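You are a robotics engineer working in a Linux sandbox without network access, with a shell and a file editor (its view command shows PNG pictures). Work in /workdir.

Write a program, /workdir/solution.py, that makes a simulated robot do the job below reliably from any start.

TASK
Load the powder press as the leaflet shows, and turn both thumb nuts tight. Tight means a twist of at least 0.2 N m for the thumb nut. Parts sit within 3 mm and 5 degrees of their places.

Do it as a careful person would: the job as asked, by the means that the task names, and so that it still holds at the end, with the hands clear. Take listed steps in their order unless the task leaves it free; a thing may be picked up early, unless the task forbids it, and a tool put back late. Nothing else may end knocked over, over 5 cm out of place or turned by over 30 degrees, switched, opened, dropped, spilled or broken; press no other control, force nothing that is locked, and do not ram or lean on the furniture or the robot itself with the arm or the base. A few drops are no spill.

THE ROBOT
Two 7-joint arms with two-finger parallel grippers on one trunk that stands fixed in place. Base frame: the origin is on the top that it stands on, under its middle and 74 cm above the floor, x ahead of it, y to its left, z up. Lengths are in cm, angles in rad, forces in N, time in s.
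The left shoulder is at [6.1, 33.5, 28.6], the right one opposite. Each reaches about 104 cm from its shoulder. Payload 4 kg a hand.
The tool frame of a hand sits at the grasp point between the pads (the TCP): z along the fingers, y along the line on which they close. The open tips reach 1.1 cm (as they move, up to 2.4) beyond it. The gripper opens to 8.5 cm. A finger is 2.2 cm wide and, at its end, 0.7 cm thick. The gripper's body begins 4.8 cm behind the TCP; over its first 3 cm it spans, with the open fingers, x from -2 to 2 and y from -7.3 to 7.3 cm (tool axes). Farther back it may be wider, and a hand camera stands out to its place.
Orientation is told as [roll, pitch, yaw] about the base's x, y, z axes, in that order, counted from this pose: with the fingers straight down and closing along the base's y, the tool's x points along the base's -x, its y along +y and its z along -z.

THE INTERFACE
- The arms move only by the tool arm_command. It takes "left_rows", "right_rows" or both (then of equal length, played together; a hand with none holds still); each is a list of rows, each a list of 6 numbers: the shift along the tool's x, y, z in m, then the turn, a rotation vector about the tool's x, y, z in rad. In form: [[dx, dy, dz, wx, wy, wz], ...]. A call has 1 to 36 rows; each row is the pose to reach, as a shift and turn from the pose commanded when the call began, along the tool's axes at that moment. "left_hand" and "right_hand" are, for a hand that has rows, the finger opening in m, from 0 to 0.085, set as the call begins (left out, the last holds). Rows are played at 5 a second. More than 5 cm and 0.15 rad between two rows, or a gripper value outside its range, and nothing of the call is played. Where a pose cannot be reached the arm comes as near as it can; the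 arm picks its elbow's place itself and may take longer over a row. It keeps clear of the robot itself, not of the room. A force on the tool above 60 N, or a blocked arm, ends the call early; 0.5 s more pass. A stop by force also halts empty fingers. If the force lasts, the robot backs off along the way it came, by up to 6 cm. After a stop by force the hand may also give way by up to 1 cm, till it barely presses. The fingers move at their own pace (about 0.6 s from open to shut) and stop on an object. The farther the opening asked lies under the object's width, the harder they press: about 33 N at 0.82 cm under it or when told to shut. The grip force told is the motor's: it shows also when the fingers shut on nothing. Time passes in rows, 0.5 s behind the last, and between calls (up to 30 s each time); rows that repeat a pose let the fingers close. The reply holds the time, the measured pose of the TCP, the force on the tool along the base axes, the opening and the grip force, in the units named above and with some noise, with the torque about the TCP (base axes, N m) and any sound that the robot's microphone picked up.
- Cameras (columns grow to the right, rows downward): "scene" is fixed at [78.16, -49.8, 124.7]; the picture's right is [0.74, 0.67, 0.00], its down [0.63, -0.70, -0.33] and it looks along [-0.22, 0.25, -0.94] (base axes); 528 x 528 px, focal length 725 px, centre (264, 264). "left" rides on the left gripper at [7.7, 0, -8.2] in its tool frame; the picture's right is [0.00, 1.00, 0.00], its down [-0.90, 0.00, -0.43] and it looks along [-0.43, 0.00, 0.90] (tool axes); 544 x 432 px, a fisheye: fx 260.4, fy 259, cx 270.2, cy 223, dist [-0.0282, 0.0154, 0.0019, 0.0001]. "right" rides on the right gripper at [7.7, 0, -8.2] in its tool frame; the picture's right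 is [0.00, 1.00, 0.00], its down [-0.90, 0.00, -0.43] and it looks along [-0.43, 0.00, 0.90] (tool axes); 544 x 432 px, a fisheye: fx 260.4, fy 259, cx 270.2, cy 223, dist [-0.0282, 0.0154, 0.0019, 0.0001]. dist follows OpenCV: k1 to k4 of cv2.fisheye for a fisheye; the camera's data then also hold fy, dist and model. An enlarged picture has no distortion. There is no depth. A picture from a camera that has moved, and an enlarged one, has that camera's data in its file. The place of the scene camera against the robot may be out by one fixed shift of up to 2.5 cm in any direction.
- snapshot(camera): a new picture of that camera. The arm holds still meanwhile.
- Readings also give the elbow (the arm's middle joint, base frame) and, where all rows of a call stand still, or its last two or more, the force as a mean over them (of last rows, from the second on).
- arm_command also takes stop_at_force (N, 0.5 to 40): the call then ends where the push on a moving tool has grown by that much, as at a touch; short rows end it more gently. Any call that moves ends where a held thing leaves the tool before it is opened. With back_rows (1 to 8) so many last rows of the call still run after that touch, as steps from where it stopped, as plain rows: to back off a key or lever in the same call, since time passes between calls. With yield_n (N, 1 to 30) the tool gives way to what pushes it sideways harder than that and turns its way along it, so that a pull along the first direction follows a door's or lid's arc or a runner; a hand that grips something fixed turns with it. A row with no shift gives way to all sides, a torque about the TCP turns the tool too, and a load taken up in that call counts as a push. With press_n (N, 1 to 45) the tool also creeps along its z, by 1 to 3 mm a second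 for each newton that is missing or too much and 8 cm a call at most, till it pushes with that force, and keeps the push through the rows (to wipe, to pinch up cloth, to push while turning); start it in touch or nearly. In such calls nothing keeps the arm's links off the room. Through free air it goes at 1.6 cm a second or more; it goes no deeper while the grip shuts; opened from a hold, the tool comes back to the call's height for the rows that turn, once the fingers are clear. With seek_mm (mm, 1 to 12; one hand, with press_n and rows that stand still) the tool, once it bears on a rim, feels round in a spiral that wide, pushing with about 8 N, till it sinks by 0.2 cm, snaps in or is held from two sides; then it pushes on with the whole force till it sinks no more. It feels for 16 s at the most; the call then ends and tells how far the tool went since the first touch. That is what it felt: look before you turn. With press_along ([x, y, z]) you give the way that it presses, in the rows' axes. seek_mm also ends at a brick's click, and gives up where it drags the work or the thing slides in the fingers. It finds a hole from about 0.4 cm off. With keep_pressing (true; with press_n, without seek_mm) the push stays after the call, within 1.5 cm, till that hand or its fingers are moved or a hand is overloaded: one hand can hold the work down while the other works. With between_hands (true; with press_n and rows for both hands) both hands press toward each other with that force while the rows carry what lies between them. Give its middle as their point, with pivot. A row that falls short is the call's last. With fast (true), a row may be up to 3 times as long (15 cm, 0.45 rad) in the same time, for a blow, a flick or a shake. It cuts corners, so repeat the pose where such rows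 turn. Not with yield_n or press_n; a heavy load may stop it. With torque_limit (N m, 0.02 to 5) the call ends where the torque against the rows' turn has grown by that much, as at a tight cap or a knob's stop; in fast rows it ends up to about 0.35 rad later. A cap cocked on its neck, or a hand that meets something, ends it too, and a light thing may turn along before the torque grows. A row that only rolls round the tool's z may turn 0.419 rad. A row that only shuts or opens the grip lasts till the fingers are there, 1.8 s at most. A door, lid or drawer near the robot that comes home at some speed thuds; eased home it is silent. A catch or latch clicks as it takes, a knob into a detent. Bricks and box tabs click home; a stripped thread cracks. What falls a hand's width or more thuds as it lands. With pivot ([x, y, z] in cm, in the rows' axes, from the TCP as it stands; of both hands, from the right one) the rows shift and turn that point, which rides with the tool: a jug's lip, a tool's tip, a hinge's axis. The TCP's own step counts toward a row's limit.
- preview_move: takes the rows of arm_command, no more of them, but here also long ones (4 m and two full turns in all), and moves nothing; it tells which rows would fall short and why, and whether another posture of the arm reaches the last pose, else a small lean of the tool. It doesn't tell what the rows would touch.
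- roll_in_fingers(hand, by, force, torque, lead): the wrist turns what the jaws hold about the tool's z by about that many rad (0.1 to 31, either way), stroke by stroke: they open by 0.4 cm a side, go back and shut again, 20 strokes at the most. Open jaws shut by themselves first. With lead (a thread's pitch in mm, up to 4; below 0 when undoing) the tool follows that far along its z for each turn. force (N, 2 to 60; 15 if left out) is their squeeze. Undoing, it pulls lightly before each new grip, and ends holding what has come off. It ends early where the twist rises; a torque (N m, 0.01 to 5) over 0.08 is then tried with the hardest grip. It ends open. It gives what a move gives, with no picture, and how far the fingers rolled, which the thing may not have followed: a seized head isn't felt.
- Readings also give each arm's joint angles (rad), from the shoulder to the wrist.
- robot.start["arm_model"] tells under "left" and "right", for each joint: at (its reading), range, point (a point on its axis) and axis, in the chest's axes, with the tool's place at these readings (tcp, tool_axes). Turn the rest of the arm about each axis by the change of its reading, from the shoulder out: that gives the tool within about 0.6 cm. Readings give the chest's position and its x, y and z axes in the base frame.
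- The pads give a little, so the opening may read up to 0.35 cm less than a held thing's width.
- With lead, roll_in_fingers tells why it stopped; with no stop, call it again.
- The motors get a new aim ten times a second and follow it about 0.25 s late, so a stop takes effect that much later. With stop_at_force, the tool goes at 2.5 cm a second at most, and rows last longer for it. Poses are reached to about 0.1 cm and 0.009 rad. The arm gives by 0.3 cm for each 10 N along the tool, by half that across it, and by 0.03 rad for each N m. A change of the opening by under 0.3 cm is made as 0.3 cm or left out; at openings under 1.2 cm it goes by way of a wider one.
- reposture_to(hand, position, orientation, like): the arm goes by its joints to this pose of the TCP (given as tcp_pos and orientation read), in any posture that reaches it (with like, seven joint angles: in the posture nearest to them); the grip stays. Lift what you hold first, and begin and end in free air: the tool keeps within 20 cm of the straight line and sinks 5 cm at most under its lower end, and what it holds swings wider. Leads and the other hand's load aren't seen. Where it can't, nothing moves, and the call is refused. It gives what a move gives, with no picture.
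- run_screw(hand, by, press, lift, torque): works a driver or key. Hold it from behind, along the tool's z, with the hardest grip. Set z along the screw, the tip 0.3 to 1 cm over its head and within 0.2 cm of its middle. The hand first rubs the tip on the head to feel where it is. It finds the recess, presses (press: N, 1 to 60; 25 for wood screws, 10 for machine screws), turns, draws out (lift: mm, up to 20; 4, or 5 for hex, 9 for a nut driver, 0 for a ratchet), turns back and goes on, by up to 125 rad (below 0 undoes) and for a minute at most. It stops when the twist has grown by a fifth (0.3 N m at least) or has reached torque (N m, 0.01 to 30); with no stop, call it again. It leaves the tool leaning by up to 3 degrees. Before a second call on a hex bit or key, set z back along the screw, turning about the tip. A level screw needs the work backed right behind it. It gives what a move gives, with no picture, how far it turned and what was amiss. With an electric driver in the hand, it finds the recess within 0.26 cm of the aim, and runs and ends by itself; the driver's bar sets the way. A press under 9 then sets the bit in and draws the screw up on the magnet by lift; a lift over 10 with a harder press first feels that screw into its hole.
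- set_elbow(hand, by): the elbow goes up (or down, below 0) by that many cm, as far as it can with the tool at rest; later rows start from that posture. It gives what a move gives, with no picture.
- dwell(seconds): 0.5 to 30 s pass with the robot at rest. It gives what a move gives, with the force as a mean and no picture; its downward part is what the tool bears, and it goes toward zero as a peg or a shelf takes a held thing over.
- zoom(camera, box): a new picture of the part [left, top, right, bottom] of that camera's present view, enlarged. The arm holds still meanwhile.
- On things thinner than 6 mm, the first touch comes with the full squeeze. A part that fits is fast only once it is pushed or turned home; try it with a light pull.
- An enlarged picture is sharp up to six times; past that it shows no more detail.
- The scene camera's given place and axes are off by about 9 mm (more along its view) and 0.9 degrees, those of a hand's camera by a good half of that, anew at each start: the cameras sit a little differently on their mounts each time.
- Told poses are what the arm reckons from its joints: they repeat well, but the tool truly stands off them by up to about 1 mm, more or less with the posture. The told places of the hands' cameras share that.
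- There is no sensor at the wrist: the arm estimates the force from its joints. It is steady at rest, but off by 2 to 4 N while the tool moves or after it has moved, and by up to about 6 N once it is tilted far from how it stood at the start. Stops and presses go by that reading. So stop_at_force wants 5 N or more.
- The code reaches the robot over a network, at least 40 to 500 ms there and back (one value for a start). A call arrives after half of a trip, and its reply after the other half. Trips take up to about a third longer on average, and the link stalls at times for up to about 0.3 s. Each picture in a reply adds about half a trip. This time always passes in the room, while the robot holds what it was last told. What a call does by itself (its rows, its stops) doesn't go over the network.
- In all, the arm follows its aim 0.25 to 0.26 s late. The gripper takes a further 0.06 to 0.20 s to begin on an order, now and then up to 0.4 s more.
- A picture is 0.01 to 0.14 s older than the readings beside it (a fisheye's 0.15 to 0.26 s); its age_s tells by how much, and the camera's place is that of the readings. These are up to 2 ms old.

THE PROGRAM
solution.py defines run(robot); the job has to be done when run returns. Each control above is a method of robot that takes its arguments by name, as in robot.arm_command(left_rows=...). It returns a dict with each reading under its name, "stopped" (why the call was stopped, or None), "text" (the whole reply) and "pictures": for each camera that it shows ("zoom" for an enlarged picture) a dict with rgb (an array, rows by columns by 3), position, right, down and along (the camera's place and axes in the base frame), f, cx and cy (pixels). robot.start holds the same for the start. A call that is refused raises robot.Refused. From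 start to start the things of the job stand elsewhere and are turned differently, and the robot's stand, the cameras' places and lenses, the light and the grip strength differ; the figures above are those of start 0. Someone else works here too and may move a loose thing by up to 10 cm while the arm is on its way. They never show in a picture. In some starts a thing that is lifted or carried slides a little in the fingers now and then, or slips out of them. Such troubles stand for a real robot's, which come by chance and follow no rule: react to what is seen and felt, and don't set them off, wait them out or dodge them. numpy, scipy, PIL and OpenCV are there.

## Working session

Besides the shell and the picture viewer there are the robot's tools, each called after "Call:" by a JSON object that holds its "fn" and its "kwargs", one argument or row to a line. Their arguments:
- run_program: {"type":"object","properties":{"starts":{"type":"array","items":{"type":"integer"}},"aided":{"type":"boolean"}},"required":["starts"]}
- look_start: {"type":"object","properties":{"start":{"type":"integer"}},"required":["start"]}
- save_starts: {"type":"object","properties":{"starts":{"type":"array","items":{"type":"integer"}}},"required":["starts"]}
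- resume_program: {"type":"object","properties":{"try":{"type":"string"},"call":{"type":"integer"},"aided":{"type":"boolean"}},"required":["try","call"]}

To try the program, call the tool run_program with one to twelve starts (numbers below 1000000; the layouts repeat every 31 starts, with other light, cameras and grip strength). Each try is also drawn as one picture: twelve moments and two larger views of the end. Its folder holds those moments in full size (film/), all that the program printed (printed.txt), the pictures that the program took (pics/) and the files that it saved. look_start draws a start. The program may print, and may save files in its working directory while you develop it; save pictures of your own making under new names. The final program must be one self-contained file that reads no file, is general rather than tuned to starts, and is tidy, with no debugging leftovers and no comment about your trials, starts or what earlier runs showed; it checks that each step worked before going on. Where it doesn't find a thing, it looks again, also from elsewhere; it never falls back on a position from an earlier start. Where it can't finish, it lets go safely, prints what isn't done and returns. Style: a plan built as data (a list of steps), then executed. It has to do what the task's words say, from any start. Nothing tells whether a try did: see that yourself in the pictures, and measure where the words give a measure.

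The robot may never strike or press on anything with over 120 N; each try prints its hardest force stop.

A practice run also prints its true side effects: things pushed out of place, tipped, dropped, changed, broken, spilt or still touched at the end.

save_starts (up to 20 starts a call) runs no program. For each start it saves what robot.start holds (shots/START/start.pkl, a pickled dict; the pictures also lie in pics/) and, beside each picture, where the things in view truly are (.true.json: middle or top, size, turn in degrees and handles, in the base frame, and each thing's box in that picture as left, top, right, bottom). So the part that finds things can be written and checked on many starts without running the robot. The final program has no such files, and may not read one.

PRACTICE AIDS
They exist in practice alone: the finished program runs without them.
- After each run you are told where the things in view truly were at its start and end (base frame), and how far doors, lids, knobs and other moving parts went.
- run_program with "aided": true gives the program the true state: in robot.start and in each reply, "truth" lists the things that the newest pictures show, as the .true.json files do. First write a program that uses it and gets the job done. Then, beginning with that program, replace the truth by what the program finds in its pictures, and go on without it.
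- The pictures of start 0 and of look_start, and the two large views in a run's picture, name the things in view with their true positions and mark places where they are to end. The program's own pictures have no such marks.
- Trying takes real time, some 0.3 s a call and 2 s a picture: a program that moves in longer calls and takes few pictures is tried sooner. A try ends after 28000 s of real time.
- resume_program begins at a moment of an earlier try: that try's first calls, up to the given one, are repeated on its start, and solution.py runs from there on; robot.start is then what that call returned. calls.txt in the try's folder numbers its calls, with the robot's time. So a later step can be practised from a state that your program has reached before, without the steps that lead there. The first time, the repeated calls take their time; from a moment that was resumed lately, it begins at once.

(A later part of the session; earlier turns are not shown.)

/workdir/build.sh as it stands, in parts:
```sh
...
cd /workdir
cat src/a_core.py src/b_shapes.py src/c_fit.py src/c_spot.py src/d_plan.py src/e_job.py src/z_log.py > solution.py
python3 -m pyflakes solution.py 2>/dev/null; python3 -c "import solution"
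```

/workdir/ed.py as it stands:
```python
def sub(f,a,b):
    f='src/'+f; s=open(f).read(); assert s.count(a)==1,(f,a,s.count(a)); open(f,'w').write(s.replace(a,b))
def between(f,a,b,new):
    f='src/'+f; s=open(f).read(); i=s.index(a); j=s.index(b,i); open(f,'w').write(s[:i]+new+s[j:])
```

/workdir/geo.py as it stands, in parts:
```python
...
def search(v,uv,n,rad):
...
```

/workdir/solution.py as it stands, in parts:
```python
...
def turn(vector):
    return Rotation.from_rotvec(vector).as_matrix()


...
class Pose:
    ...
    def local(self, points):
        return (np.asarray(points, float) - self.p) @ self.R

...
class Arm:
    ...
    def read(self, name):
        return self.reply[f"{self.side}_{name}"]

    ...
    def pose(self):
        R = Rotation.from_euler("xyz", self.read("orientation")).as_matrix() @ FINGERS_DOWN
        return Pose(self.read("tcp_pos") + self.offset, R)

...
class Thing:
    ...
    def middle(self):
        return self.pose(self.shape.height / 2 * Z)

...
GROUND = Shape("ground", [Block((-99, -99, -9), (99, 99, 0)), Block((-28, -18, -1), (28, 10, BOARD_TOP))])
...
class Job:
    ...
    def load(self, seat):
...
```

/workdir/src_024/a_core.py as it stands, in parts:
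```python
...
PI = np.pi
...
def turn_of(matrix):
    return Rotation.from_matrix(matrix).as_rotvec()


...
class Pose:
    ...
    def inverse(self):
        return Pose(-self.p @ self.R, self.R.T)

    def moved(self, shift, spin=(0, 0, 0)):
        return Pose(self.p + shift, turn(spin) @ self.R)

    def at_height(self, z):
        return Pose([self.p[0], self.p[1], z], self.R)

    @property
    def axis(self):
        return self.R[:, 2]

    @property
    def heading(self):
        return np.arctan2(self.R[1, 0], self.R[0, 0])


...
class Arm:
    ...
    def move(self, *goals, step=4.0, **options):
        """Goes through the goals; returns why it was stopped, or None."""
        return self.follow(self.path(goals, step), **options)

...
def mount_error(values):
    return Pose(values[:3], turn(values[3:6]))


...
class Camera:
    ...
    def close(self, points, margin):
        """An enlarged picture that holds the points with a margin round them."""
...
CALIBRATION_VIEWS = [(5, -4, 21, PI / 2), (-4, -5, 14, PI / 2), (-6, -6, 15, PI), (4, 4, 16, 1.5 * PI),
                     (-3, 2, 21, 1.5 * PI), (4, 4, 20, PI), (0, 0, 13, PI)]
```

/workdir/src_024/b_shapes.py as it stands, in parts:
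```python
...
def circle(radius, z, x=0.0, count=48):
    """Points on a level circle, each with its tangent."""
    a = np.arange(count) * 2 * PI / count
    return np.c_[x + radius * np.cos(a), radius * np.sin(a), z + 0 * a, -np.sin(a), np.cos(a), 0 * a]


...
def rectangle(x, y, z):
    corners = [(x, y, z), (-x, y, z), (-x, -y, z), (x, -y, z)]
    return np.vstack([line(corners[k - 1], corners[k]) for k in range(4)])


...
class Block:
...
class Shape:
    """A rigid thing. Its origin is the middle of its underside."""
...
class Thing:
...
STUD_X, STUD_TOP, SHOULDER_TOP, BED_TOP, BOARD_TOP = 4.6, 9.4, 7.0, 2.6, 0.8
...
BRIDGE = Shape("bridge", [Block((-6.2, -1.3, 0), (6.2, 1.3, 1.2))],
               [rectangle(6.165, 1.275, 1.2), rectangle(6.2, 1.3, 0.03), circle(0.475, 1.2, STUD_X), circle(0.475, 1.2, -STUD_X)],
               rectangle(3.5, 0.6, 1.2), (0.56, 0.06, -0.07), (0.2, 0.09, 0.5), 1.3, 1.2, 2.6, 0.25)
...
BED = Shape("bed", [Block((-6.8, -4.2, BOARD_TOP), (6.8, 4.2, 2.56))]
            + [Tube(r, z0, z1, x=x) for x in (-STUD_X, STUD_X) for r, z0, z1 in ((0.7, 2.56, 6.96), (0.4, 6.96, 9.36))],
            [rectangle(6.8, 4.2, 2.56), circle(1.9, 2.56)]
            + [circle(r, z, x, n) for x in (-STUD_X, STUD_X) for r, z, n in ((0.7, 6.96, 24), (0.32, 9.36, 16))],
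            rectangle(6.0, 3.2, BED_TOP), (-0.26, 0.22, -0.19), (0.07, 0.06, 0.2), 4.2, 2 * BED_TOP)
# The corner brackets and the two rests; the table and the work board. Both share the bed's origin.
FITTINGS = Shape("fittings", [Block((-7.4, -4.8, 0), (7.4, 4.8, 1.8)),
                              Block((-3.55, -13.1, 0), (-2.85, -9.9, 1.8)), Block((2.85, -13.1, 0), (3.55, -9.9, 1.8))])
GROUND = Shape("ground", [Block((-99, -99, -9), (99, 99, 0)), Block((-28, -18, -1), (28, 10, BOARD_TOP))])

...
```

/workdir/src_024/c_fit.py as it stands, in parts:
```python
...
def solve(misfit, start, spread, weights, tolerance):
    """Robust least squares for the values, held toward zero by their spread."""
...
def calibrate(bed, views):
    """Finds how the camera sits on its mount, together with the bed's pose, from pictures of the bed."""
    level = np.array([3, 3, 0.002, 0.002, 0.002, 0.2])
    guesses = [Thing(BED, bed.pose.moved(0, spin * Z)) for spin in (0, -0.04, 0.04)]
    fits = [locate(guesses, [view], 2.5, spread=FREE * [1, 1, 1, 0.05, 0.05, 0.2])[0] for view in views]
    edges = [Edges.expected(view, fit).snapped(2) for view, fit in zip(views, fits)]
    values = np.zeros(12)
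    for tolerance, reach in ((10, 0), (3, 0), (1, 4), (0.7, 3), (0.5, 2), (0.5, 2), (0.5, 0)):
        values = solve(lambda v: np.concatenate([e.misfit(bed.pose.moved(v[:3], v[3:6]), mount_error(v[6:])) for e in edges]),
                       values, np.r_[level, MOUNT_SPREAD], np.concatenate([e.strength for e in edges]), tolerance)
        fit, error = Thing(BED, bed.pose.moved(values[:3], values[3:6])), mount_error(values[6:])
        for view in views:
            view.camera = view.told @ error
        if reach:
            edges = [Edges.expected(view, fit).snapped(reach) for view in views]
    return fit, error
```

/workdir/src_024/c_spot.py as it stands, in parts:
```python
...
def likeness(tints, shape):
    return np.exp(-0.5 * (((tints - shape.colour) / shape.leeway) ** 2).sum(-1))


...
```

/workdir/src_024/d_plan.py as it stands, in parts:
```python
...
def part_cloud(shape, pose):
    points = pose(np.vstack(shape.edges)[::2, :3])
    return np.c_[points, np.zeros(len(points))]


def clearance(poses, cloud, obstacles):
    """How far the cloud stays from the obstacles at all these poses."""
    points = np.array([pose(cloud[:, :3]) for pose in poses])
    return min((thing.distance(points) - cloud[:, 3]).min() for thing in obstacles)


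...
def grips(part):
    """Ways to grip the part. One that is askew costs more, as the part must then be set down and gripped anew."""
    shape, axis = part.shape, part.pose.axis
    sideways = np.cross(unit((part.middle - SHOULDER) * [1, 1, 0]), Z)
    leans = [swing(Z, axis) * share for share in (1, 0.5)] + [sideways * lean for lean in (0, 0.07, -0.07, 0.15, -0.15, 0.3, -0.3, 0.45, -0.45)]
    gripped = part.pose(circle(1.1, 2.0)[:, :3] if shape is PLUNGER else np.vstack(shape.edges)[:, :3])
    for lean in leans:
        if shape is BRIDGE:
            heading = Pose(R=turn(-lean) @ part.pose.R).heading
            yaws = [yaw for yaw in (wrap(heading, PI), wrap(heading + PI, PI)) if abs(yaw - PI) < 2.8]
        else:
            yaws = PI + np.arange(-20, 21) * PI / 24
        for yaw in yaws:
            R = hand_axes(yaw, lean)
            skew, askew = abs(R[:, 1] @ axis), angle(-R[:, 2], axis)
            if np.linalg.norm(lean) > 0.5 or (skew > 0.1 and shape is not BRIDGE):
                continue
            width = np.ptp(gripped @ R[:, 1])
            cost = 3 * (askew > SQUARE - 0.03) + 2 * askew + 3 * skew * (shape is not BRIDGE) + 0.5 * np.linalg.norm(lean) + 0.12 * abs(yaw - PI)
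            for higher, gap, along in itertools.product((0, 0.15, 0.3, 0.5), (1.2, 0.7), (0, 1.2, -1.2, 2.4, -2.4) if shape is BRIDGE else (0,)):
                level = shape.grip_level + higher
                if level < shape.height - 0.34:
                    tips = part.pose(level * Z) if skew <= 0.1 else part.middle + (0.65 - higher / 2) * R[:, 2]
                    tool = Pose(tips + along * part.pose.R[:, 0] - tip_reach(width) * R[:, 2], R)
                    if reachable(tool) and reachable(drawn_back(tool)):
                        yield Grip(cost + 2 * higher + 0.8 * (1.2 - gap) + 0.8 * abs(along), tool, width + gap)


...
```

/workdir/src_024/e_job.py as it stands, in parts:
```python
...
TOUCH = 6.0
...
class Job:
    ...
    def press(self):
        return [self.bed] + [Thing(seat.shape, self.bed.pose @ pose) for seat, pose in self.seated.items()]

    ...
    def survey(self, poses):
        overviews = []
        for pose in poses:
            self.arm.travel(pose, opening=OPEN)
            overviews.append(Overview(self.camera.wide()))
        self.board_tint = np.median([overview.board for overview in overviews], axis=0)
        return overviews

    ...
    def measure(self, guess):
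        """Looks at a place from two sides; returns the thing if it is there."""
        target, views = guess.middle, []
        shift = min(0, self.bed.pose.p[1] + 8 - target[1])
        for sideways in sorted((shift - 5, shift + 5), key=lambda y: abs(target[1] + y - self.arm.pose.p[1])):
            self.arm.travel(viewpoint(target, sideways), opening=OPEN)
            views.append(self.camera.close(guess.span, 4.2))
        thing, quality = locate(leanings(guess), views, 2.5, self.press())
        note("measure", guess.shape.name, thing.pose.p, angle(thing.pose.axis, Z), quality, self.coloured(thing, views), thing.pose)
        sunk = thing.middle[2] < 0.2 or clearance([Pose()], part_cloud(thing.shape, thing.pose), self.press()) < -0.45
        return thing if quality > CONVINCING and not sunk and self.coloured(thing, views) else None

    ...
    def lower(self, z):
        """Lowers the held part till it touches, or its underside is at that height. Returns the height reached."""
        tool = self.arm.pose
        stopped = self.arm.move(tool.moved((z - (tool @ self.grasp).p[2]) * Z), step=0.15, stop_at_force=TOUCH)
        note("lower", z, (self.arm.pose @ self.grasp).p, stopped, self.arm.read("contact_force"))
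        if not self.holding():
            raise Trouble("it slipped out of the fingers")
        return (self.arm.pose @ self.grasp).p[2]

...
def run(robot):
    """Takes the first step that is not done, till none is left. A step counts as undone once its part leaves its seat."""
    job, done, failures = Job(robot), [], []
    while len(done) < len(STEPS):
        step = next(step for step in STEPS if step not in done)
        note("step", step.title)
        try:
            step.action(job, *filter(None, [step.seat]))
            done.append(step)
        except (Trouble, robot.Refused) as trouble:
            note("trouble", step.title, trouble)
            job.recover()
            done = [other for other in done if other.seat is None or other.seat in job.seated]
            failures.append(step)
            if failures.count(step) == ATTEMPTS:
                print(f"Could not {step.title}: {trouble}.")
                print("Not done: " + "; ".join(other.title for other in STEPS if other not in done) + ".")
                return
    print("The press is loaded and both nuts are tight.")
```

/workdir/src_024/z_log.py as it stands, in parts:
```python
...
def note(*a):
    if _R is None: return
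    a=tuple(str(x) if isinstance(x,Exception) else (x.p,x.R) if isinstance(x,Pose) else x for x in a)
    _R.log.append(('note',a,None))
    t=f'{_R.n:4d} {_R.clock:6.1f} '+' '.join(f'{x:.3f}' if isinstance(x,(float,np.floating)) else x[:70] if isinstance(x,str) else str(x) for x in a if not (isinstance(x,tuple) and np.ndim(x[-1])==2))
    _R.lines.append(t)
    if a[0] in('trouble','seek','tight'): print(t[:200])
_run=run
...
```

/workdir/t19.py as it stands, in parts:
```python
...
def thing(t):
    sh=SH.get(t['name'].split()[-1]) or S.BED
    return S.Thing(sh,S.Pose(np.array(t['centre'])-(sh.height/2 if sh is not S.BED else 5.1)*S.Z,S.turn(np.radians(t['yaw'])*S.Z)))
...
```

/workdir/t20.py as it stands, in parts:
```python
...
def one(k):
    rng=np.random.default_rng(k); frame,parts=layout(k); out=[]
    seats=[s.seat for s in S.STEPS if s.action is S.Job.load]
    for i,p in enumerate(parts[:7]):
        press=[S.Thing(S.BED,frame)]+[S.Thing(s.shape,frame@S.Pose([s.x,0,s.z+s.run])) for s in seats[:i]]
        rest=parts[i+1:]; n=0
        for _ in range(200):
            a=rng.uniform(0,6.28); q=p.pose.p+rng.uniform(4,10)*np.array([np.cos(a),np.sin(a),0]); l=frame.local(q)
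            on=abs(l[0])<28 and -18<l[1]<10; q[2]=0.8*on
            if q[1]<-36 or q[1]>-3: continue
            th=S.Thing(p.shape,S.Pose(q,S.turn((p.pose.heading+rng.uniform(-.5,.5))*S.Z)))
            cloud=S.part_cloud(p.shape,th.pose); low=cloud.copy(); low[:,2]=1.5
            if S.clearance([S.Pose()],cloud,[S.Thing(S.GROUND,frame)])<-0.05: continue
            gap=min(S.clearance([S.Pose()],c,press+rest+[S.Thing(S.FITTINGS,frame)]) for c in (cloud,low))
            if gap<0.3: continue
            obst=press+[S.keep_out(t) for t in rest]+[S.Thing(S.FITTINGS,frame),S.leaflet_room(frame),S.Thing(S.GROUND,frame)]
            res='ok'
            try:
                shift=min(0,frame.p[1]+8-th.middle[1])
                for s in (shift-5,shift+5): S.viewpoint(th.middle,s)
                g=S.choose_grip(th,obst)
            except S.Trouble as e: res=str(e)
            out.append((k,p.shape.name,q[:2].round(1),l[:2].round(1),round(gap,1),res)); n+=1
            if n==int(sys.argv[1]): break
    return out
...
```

View /workdir/pics/m1.png

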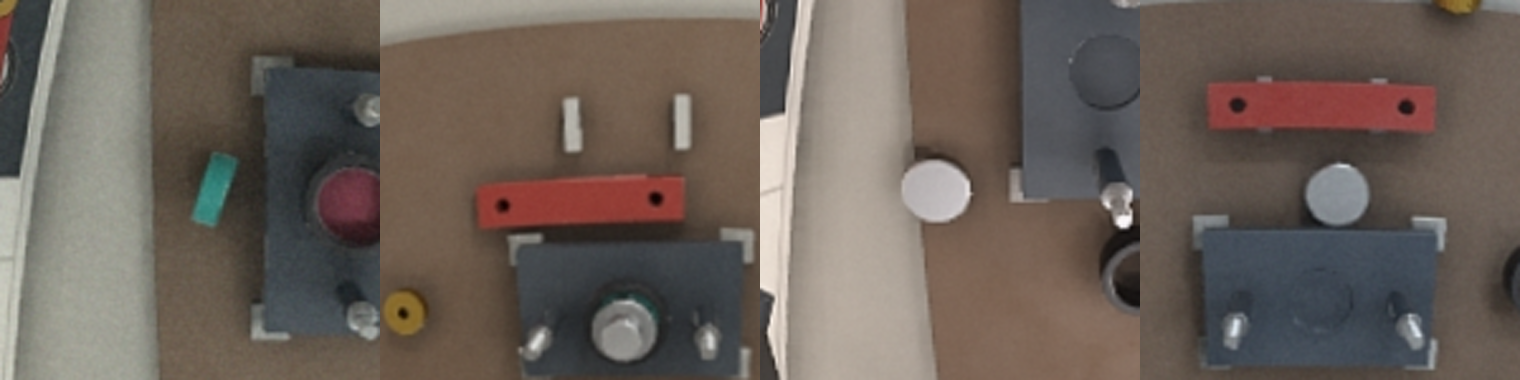

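```bash
cd /workdir; python3 - <<'E'
from ed import *
between('b_shapes.py','FITTINGS = Shape(','GROUND = Shape','''FITTINGS = Shape("fittings", [Block((x - 1.15, y - 1.15, 0), (x + 1.15, y + 1.15, 1.8)) for x in (-6.25, 6.25) for y in (-3.65, 3.65)]
                 + [Block((x - 0.35, -13.1, 0), (x + 0.35, -9.9, 1.8)) for x in (-3.2, 3.2)])
''')
sub('d_plan.py','''    gripped = part.pose(''','''    if shape is BRIDGE:
        leans += [part.pose.R[:, 0] * lean for lean in (0.12, -0.12, 0.25, -0.25)]
    gripped = part.pose(''')
sub('d_plan.py','(0, 0.15, 0.3, 0.5), (1.2, 0.7), (0, 1.2','(0, 0.15, 0.3, 0.5), (1.2, 0.7, 0.45), (0, 1.2')
E
./build.sh; sed -n '/^def grips/,/^def levelled/p' src/d_plan.py | head -30; time OMP_NUM_THREADS=1 python3 t20.py 4; python3 - <<'E'
import pickle,glob,numpy as np,json
import solution as S
np.set_printoptions(precision=2,suppress=True,linewidth=200)
print([t for t in json.load(open('shots/1000/pics/000_scene.true.json'))['things'] if 'board' in t['name']])
SH={s.name:s for s in S.PARTS}; C=[]
for r in sorted(glob.glob('runs/01[367]_*/log.pkl')+glob.glob('runs/02[45]_*/log.pkl')):
    for e in pickle.load(open(r,'rb')):
        if e[0]!='note': continue
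        a=e[1]
        if a[0]=='calibrated': frame=S.Pose(a[1],S.turn(a[2]))
        if a[0]=='measure' and a[4]>0.56 and a[5]:
            cl=S.part_cloud(SH[a[1]],S.Pose(*a[-1]))
            C.append((round(float(S.clearance([S.Pose()],cl,[S.Thing(S.GROUND,frame),S.Thing(S.BED,frame)])),2),a[1],r[5:-8],frame.local(a[2]),round(a[4],2)))
for c in sorted(C,key=lambda c:c[0])[:10]: print(*c)
print(len(C))
E
```

```text
def grips(part):
    """Ways to grip the part. One that is askew costs more, as the part must then be set down and gripped anew."""
    shape, axis = part.shape, part.pose.axis
    sideways = np.cross(unit((part.middle - SHOULDER) * [1, 1, 0]), Z)
    leans = [swing(Z, axis) * share for share in (1, 0.5)] + [sideways * lean for lean in (0, 0.07, -0.07, 0.15, -0.15, 0.3, -0.3, 0.45, -0.45)]
    if shape is BRIDGE:
        leans += [part.pose.R[:, 0] * lean for lean in (0.12, -0.12, 0.25, -0.25)]
    gripped = part.pose(circle(1.1, 2.0)[:, :3] if shape is PLUNGER else np.vstack(shape.edges)[:, :3])
    for lean in leans:
        if shape is BRIDGE:
            heading = Pose(R=turn(-lean) @ part.pose.R).heading
            yaws = [yaw for yaw in (wrap(heading, PI), wrap(heading + PI, PI)) if abs(yaw - PI) < 2.8]
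        else:
            yaws = PI + np.arange(-20, 21) * PI / 24
        for yaw in yaws:
            R = hand_axes(yaw, lean)
            skew, askew = abs(R[:, 1] @ axis), angle(-R[:, 2], axis)
            if np.linalg.norm(lean) > 0.5 or (skew > 0.1 and shape is not BRIDGE):
                continue
            width = np.ptp(gripped @ R[:, 1])
            cost = 3 * (askew > SQUARE - 0.03) + 2 * askew + 3 * skew * (shape is not BRIDGE) + 0.5 * np.linalg.norm(lean) + 0.12 * abs(yaw - PI)
            for higher, gap, along in itertools.product((0, 0.15, 0.3, 0.5), (1.2, 0.7, 0.45), (0, 1.2, -1.2, 2.4, -2.4) if shape is BRIDGE else (0,)):
                level = shape.grip_level + higher
                if level < shape.height - 0.34:
                    tips = part.pose(level * Z) if skew <= 0.1 else part.middle + (0.65 - higher / 2) * R[:, 2]
                    tool = Pose(tips + along * part.pose.R[:, 0] - tip_reach(width) * R[:, 2], R)
                    if reachable(tool) and reachable(drawn_back(tool)):
                        yield Grip(cost + 2 * higher + 0.8 * (1.2 - gap) + 0.8 * abs(along), tool, width + gap)


868 bad 9
9 bridge [ 39.1 -29.3] [ -6.4 -15.1] 0.6 there is no room for the fingers
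10 tile [ 16.5 -29. ] [-34.  -14.8] 26.6 there is no room for the fingers
11 plunger [ 89.4 -11.9] [38.9  2.3] 18.0 there is no room for the fingers
13 bridge [ 50.6 -20.9] [ 0.1 -6.7] 0.6 there is no room for the fingers
22 bridge [ 43.5 -33.7] [ -2.  -19.5] 4.6 there is no room for the fingers
25 nut [ 90.7 -16.3] [40.2 -2.1] 13.7 there is no room for the fingers
25 nut [ 91.1 -17.2] [40.6 -3. ] 13.7 there is no room for the fingers
29 tile [ 56.8 -26.7] [  6.3 -12.5] 0.4 there is no room for the fingers
30 plunger [ 89.3 -10.5] [38.8  3.7] 19.3 there is no room for the fingers
[{'name': 'brown work board', 'centre': [50.5, -18.2, 0.9], 'size': [56.0, 28.0, 1.8], 'yaw': 0.0, 'tilt': 0, 'foot_top_z': [0.0, 1.8], 'box': [187, 118, 431, 436]}]
-0.21 pan 017_start152 [-0.01  0.01  2.29] 0.96
-0.18 pan 024_start1049 [0.05 0.01 2.31] 0.93
-0.18 pan 024_start1079 [0.01 0.03 2.3 ] 0.92
-0.17 pan 025_start1006 [0.01 0.03 2.32] 0.94
-0.15 pan 025_start1019 [0.02 0.02 2.34] 0.99
-0.12 nut 013_start82 [ -5.29 -12.95   0.73] 0.75
-0.11 nut 013_start77 [24.   -5.17  0.69] 0.89
-0.11 nut 024_start1012 [ -5.23 -12.99   0.7 ] 0.91
-0.1 nut 013_start88 [20.55  8.55  0.72] 0.8
-0.09 nut 013_start71 [ -7.77 -18.17   0.6 ] 0.65
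419
real	1m1.540s
user	1m58.752s
sys	0m0.088s
```

```bash
cd /workdir; python3 - <<'E'
from ed import *
sub('d_plan.py','''    if shape is BRIDGE:
        leans += [part.pose.R[:, 0] * lean for lean in (0.12, -0.12, 0.25, -0.25)]
''','')
sub('d_plan.py','0.8 * (1.2 - gap) + 0.8','1.6 * (1.2 - gap) ** 2 + 0.8')
sub('e_job.py','''        sunk = thing.middle[2] < 0.2 or clearance([Pose()], part_cloud(thing.shape, thing.pose), self.press()) < -0.45
''','''        sunk = clearance([Pose()], part_cloud(thing.shape, thing.pose), [*self.press(), Thing(GROUND, self.frame)]) < -0.36
''')
E
./build.sh; sed -i 's/        press=\[S.Thing(S.BED,frame)\]/        if len(sys.argv)>2 and p.shape.name!=sys.argv[2]: continue\n        press=[S.Thing(S.BED,frame)]/' t20.py; OMP_NUM_THREADS=1 python3 t20.py 16 bridge; cp solution.py /tmp/sol_a.py; python3 - <<'E'
s=open('/workdir/solution.py').read()
s=s.replace("    gripped = part.pose(","    if shape is BRIDGE:\n        leans += [part.pose.R[:, 0] * lean for lean in (0.095, -0.095)]\n    gripped = part.pose(")
open('/workdir/solution.py','w').write(s)
E
OMP_NUM_THREADS=1 python3 t20.py 16 bridge | head -1; ./build.sh
```

```text
496 bad 15
1 bridge [ 50.2 -29.3] [ -0.3 -15.1] 0.3 there is no room for the fingers
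5 bridge [ 58.7 -33.9] [  8.2 -19.7] 1.4 there is no room for the fingers
8 bridge [ 56.5 -20.8] [ 6.  -6.6] 0.4 there is no room for the fingers
9 bridge [ 37.6 -29.5] [ -7.9 -15.3] 0.3 there is no room for the fingers
9 bridge [ 39.1 -29.3] [ -6.4 -15.1] 0.6 there is no room for the fingers
9 bridge [ 49.8 -20.8] [ 4.3 -6.6] 0.3 there is no room for the fingers
11 bridge [ 54.6 -20.9] [ 4.1 -6.7] 0.6 there is no room for the fingers
13 bridge [ 56.3 -20.8] [ 5.8 -6.6] 0.5 there is no room for the fingers
13 bridge [ 50.6 -20.9] [ 0.1 -6.7] 0.6 there is no room for the fingers
16 bridge [ 55.8 -21.3] [ 5.3 -7.1] 1.0 there is no room for the fingers
22 bridge [ 41.5 -20.7] [-4.  -6.5] 0.5 there is no room for the fingers
22 bridge [ 44.4 -33.9] [ -1.1 -19.7] 3.7 there is no room for the fingers
23 bridge [ 49.3 -34.3] [ -1.2 -20.1] 5.4 there is no room for the fingers
27 bridge [ 44.  -21.2] [-6.5 -7. ] 0.7 there is no room for the fingers
28 bridge [ 60.8 -28.6] [  5.3 -14.4] 0.5 there is no room for the fingers
496 bad 11
```

```bash
cd /workdir; python3 - <<'E'
from ed import *
sub('e_job.py','''        stopped = self.arm.move(tool.moved((z - (tool @ self.grasp).p[2]) * Z), step=0.15, stop_at_force=TOUCH)
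        note("lower", z, (self.arm.pose @ self.grasp).p, stopped, self''','''        self.arm.move(tool.moved((z - (tool @ self.grasp).p[2]) * Z), step=0.15, stop_at_force=TOUCH)
        note("lower", z, (self.arm.pose @ self.grasp).p, self.arm.reply["stopped"], self''')
sub('e_job.py','''            note("trouble", step.title, trouble)
''','''            note("trouble", step.title, trouble)
            print(f"Trying to {step.title}: {trouble}")
''')
sub('e_job.py','''                print(f"Could not {step.title}: {trouble}.")
''','')
sub('z_log.py',"if a[0] in('trouble','seek','tight')","if a[0] in('seek','tight')")
E
cat > final.sh <<'E'
#!/bin/sh
cd /workdir
cat src/a_core.py src/b_shapes.py src/c_fit.py src/c_spot.py src/d_plan.py src/e_job.py | grep -v '^ *note(' > solution.py
python3 -c "import solution"
E
chmod +x final.sh; ./final.sh; wc solution.py; grep -n "note\|pickle\|open(" solution.py; awk 'length>125{print FILENAME":"FNR": "length": "$0}' src/[a-e]*.py | grep -v "note("; python3 - <<'E'
import ast,collections,re
src=open('/workdir/solution.py').read(); t=ast.parse(src)
cnt=collections.Counter(re.findall(r'[A-Za-z_]\w*',src))
defs=set()
for n in ast.walk(t):
    if isinstance(n,(ast.FunctionDef,ast.ClassDef)): defs.add(n.name)
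    if isinstance(n,ast.Name) and isinstance(n.ctx,ast.Store): defs.add(n.id)
    if isinstance(n,ast.alias): defs.add(n.asname or n.name)
    if isinstance(n,ast.Attribute) and isinstance(n.ctx,ast.Store): defs.add(n.attr)
print('once:',[d for d in defs if cnt[d]<2])
for f in ast.walk(t):
    if isinstance(f,ast.FunctionDef):
        st={n.id for n in ast.walk(f) if isinstance(n,ast.Name) and isinstance(n.ctx,ast.Store)}|{a.arg for a in f.args.args}
        ld={n.id for n in ast.walk(f) if isinstance(n,ast.Name) and isinstance(n.ctx,ast.Load)}
        if st-ld-{'_','self'}: print(f.name,st-ld)
E
```

```text
 1246  7201 58338 solution.py
src/a_core.py:176: 129:             if np.linalg.norm(here(self.pose.p) - row.p) > 0.6 or np.linalg.norm(turn_of(row.R.T @ here.R @ self.pose.R)) > 0.06:
src/b_shapes.py:115: 130:                [rectangle(6.165, 1.275, 1.2), rectangle(6.2, 1.3, 0.03), circle(0.475, 1.2, STUD_X), circle(0.475, 1.2, -STUD_X)],
src/b_shapes.py:129: 134: FITTINGS = Shape("fittings", [Block((x - 1.15, y - 1.15, 0), (x + 1.15, y + 1.15, 1.8)) for x in (-6.25, 6.25) for y in (-3.65, 3.65)]
src/c_fit.py:48: 137:         shift = steps[best[1]] + 0.25 * (before - after)[best] / np.minimum((before - 2 * here + after)[best], -1e-6) * (merit[best] > 0)
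src/c_fit.py:161: 126:         values = solve(lambda v: np.concatenate([e.misfit(bed.pose.moved(v[:3], v[3:6]), mount_error(v[6:])) for e in edges]),
src/c_spot.py:44: 131:         arcs = [cv2.filter2D(m, -1, rim * (direction == k) / (rim * (direction == k)).sum()) for k, m in enumerate(2 * self.edges)]
src/c_spot.py:52: 132:         mask = cv2.morphologyEx(np.uint8((likeness(self.tints, shape) > 0.25) & (self.trust > 0)), cv2.MORPH_CLOSE, np.ones((3, 3)))
src/c_spot.py:75: 134:         found += [(score, Thing(shape, pose)) for score, pose in (overview.slabs if shape in (BED, BRIDGE) else overview.discs)(shape)
src/d_plan.py:11: 134:     balls = [(0, 0, z, r) for z, r in ((-9, 4.2), (-13, 4.5), (-17, 4.5), (-23, 5.5), (-30, 6))] + [(8.2, 0, -9.5, 3), (5, 0, -10, 3)]
src/d_plan.py:46: 129:     way = [pose.at_height(max(z - 2.0 * max(ahead - 2, 0) for ahead, z in enumerate(heights[k:]))) for k, pose in enumerate(way)]
src/d_plan.py:73: 144:     leans = [swing(Z, axis) * share for share in (1, 0.5)] + [sideways * lean for lean in (0, 0.07, -0.07, 0.15, -0.15, 0.3, -0.3, 0.45, -0.45)]
src/d_plan.py:87: 145:             cost = 3 * (askew > SQUARE - 0.03) + 2 * askew + 3 * skew * (shape is not BRIDGE) + 0.5 * np.linalg.norm(lean) + 0.12 * abs(yaw - PI)
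src/d_plan.py:88: 151:             for higher, gap, along in itertools.product((0, 0.15, 0.3, 0.5), (1.2, 0.7, 0.45), (0, 1.2, -1.2, 2.4, -2.4) if shape is BRIDGE else (0,)):
src/d_plan.py:134: 141:             if np.linalg.norm(lean) * share < 0.55 and abs(yaw + spin - PI) < 2.7 and (hand[:, :3] @ R[2] - hand[:, 3]).min() > lowest + 0.1:
src/e_job.py:106: 134:                     if part and all(np.linalg.norm(part.middle - other.middle) > 1 for other in self.press() if other.shape is shape):
src/e_job.py:107: 131:                         self.loose = [keep_out(thing) for thing in loose if np.linalg.norm((thing.middle - part.middle)[:2]) > 2.2]
src/e_job.py:297: 134:                     views.append(self.camera.close(np.r_[guess.span, guess.pose([[x, 0, STUD_TOP] for x in (-STUD_X, STUD_X)])], 2.4))
once: ['__matmul__', '__call__']
contour {'self', 'eye'}
```

```bash
cd /workdir; cp solution.py /tmp/before.py; python3 - <<'E'
from ed import *
sub('a_core.py','''            if np.linalg.norm(here(self.pose.p) - row.p) > 0.6 or np.linalg.norm(turn_of(row.R.T @ here.R @ self.pose.R)) > 0.06:
''','''            miss = row.inverse() @ here @ self.pose
            if np.linalg.norm(miss.p) > 0.6 or np.linalg.norm(turn_of(miss.R)) > 0.06:
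''')
sub('b_shapes.py','''[rectangle(6.165, 1.275, 1.2), rectangle(6.2, 1.3, 0.03), circle(0.475, 1.2, STUD_X), circle(0.475, 1.2, -STUD_X)],''',
 '''[rectangle(6.165, 1.275, 1.2), rectangle(6.2, 1.3, 0.03)] + [circle(0.475, 1.2, x) for x in (STUD_X, -STUD_X)],''')
sub('b_shapes.py','''FITTINGS = Shape("fittings", [Block(''','''FITTINGS = Shape("fittings",
                 [Block(''')
sub('c_fit.py','''        shift = steps[best[1]] + 0.25 * (before - after)[best] / np.minimum((before - 2 * here + after)[best], -1e-6) * (merit[best] > 0)
        strength = np.clip((here[best] * (merit[best] > 0) - 0.012) / 0.02, 0, 1)
''','''        found, curvature = merit[best] > 0, np.minimum((before - 2 * here + after)[best], -1e-6)
        shift = steps[best[1]] + 0.25 * (before - after)[best] / curvature * found
        strength = np.clip((here[best] * found - 0.012) / 0.02, 0, 1)
''')
sub('c_fit.py','''    values = np.zeros(12)
''','''    values = np.zeros(12)

    def misfit(v):
        return np.concatenate([e.misfit(bed.pose.moved(v[:3], v[3:6]), mount_error(v[6:])) for e in edges])

''')
sub('c_fit.py','''        values = solve(lambda v: np.concatenate([e.misfit(bed.pose.moved(v[:3], v[3:6]), mount_error(v[6:])) for e in edges]),
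                       values, np.r_[level''','''        values = solve(misfit, values, np.r_[level''')
sub('c_spot.py','''        arcs = [cv2.filter2D(m, -1, rim * (direction == k) / (rim * (direction == k)).sum()) for k, m in enumerate(2 * self.edges)]
''','''        sectors = [rim * (direction == k) for k in range(16)]
        arcs = [cv2.filter2D(m, -1, sector / sector.sum()) for m, sector in zip(2 * self.edges, sectors)]
''')
sub('c_spot.py','''        mask = cv2.morphologyEx(np.uint8((likeness(self.tints, shape) > 0.25) & (self.trust > 0)), cv2.MORPH_CLOSE, np.ones((3, 3)))
''','''        mask = np.uint8((likeness(self.tints, shape) > 0.25) & (self.trust > 0))
        mask = cv2.morphologyEx(mask, cv2.MORPH_CLOSE, np.ones((3, 3)))
''')
sub('c_spot.py','''        found += [(score, Thing(shape, pose)) for score, pose in (overview.slabs if shape in (BED, BRIDGE) else overview.discs)(shape)
''','''        search = overview.slabs if shape in (BED, BRIDGE) else overview.discs
        found += [(score, Thing(shape, pose)) for score, pose in search(shape)
''')
sub('d_plan.py','''(-30, 6))] + [(8.2, 0, -9.5, 3), (5, 0, -10, 3)]
''','''(-30, 6))]
    balls += [(8.2, 0, -9.5, 3), (5, 0, -10, 3)]
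''')
sub('d_plan.py','''    way = [pose.at_height(max(z - 2.0 * max(ahead - 2, 0) for ahead, z in enumerate(heights[k:]))) for k, pose in enumerate(way)]
''','''    way = [pose.at_height(max(z - 2.0 * max(ahead - 2, 0) for ahead, z in enumerate(heights[k:])))
           for k, pose in enumerate(way)]
''')
sub('d_plan.py','''for share in (1, 0.5)] + [sideways''','''for share in (1, 0.5)]
    leans += [sideways''')
sub('d_plan.py','''    gripped = part.pose(''','''    offsets = (0, 1.2, -1.2, 2.4, -2.4) if shape is BRIDGE else (0,)
    gripped = part.pose(''')
sub('d_plan.py','''(1.2, 0.7, 0.45), (0, 1.2, -1.2, 2.4, -2.4) if shape is BRIDGE else (0,)):''','''(1.2, 0.7, 0.45), offsets):''')
sub('d_plan.py','''(shape is not BRIDGE) + 0.5 * np.linalg.norm(lean) + 0.12''','''(shape is not BRIDGE)
            cost += 0.5 * np.linalg.norm(lean) + 0.12''')
sub('d_plan.py','''            if np.linalg.norm(lean) * share < 0.55 and abs(yaw + spin - PI) < 2.7 and (hand[:, :3] @ R[2] - hand[:, 3]).min() > lowest + 0.1:
''','''            hand_clear = (hand[:, :3] @ R[2] - hand[:, 3]).min() > lowest + 0.1
            if hand_clear and np.linalg.norm(lean) * share < 0.55 and abs(yaw + spin - PI) < 2.7:
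''')
sub('b_shapes.py','''    @property
    def middle(self):''','''    def apart(self, other):
        """How far it lies from the other, seen from above."""
        return np.linalg.norm((self.middle - other.middle)[:2])

    @property
    def middle(self):''')
sub('e_job.py','''all(np.linalg.norm(part.middle - other.middle) > 1 for other''','''all(part.apart(other) > 1 for other''')
sub('e_job.py','''if np.linalg.norm((thing.middle - part.middle)[:2]) > 2.2]''','''if part.apart(thing) > 2.2]''')
sub('e_job.py','''                views = []
                for x, y, z, yaw in CALIBRATION_VIEWS:''','''                views, extent = [], np.r_[guess.span, guess.pose([[x, 0, STUD_TOP] for x in (-STUD_X, STUD_X)])]
                for x, y, z, yaw in CALIBRATION_VIEWS:''')
sub('e_job.py','''self.camera.close(np.r_[guess.span, guess.pose([[x, 0, STUD_TOP] for x in (-STUD_X, STUD_X)])], 2.4))''','''self.camera.close(extent, 2.4))''')
E
./final.sh; awk 'length>126{print FNR": "length}' solution.py; diff /tmp/before.py solution.py | grep -c '^[<>]'; cp -r src src_026; cp solution.py final_026.py; sed -n '/^def run/,$p' solution.py
```

```text
59
def run(robot):
    """Takes the first step that is not done, till none is left. A step counts as undone once its part leaves its seat."""
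    job, done, failures = Job(robot), [], []
    while len(done) < len(STEPS):
        step = next(step for step in STEPS if step not in done)
        try:
            step.action(job, *filter(None, [step.seat]))
            done.append(step)
        except (Trouble, robot.Refused) as trouble:
            print(f"Trying to {step.title}: {trouble}")
            job.recover()
            done = [other for other in done if other.seat is None or other.seat in job.seated]
            failures.append(step)
            if failures.count(step) == ATTEMPTS:
                print("Not done: " + "; ".join(other.title for other in STEPS if other not in done) + ".")
                return
    print("The press is loaded and both nuts are tight.")
```

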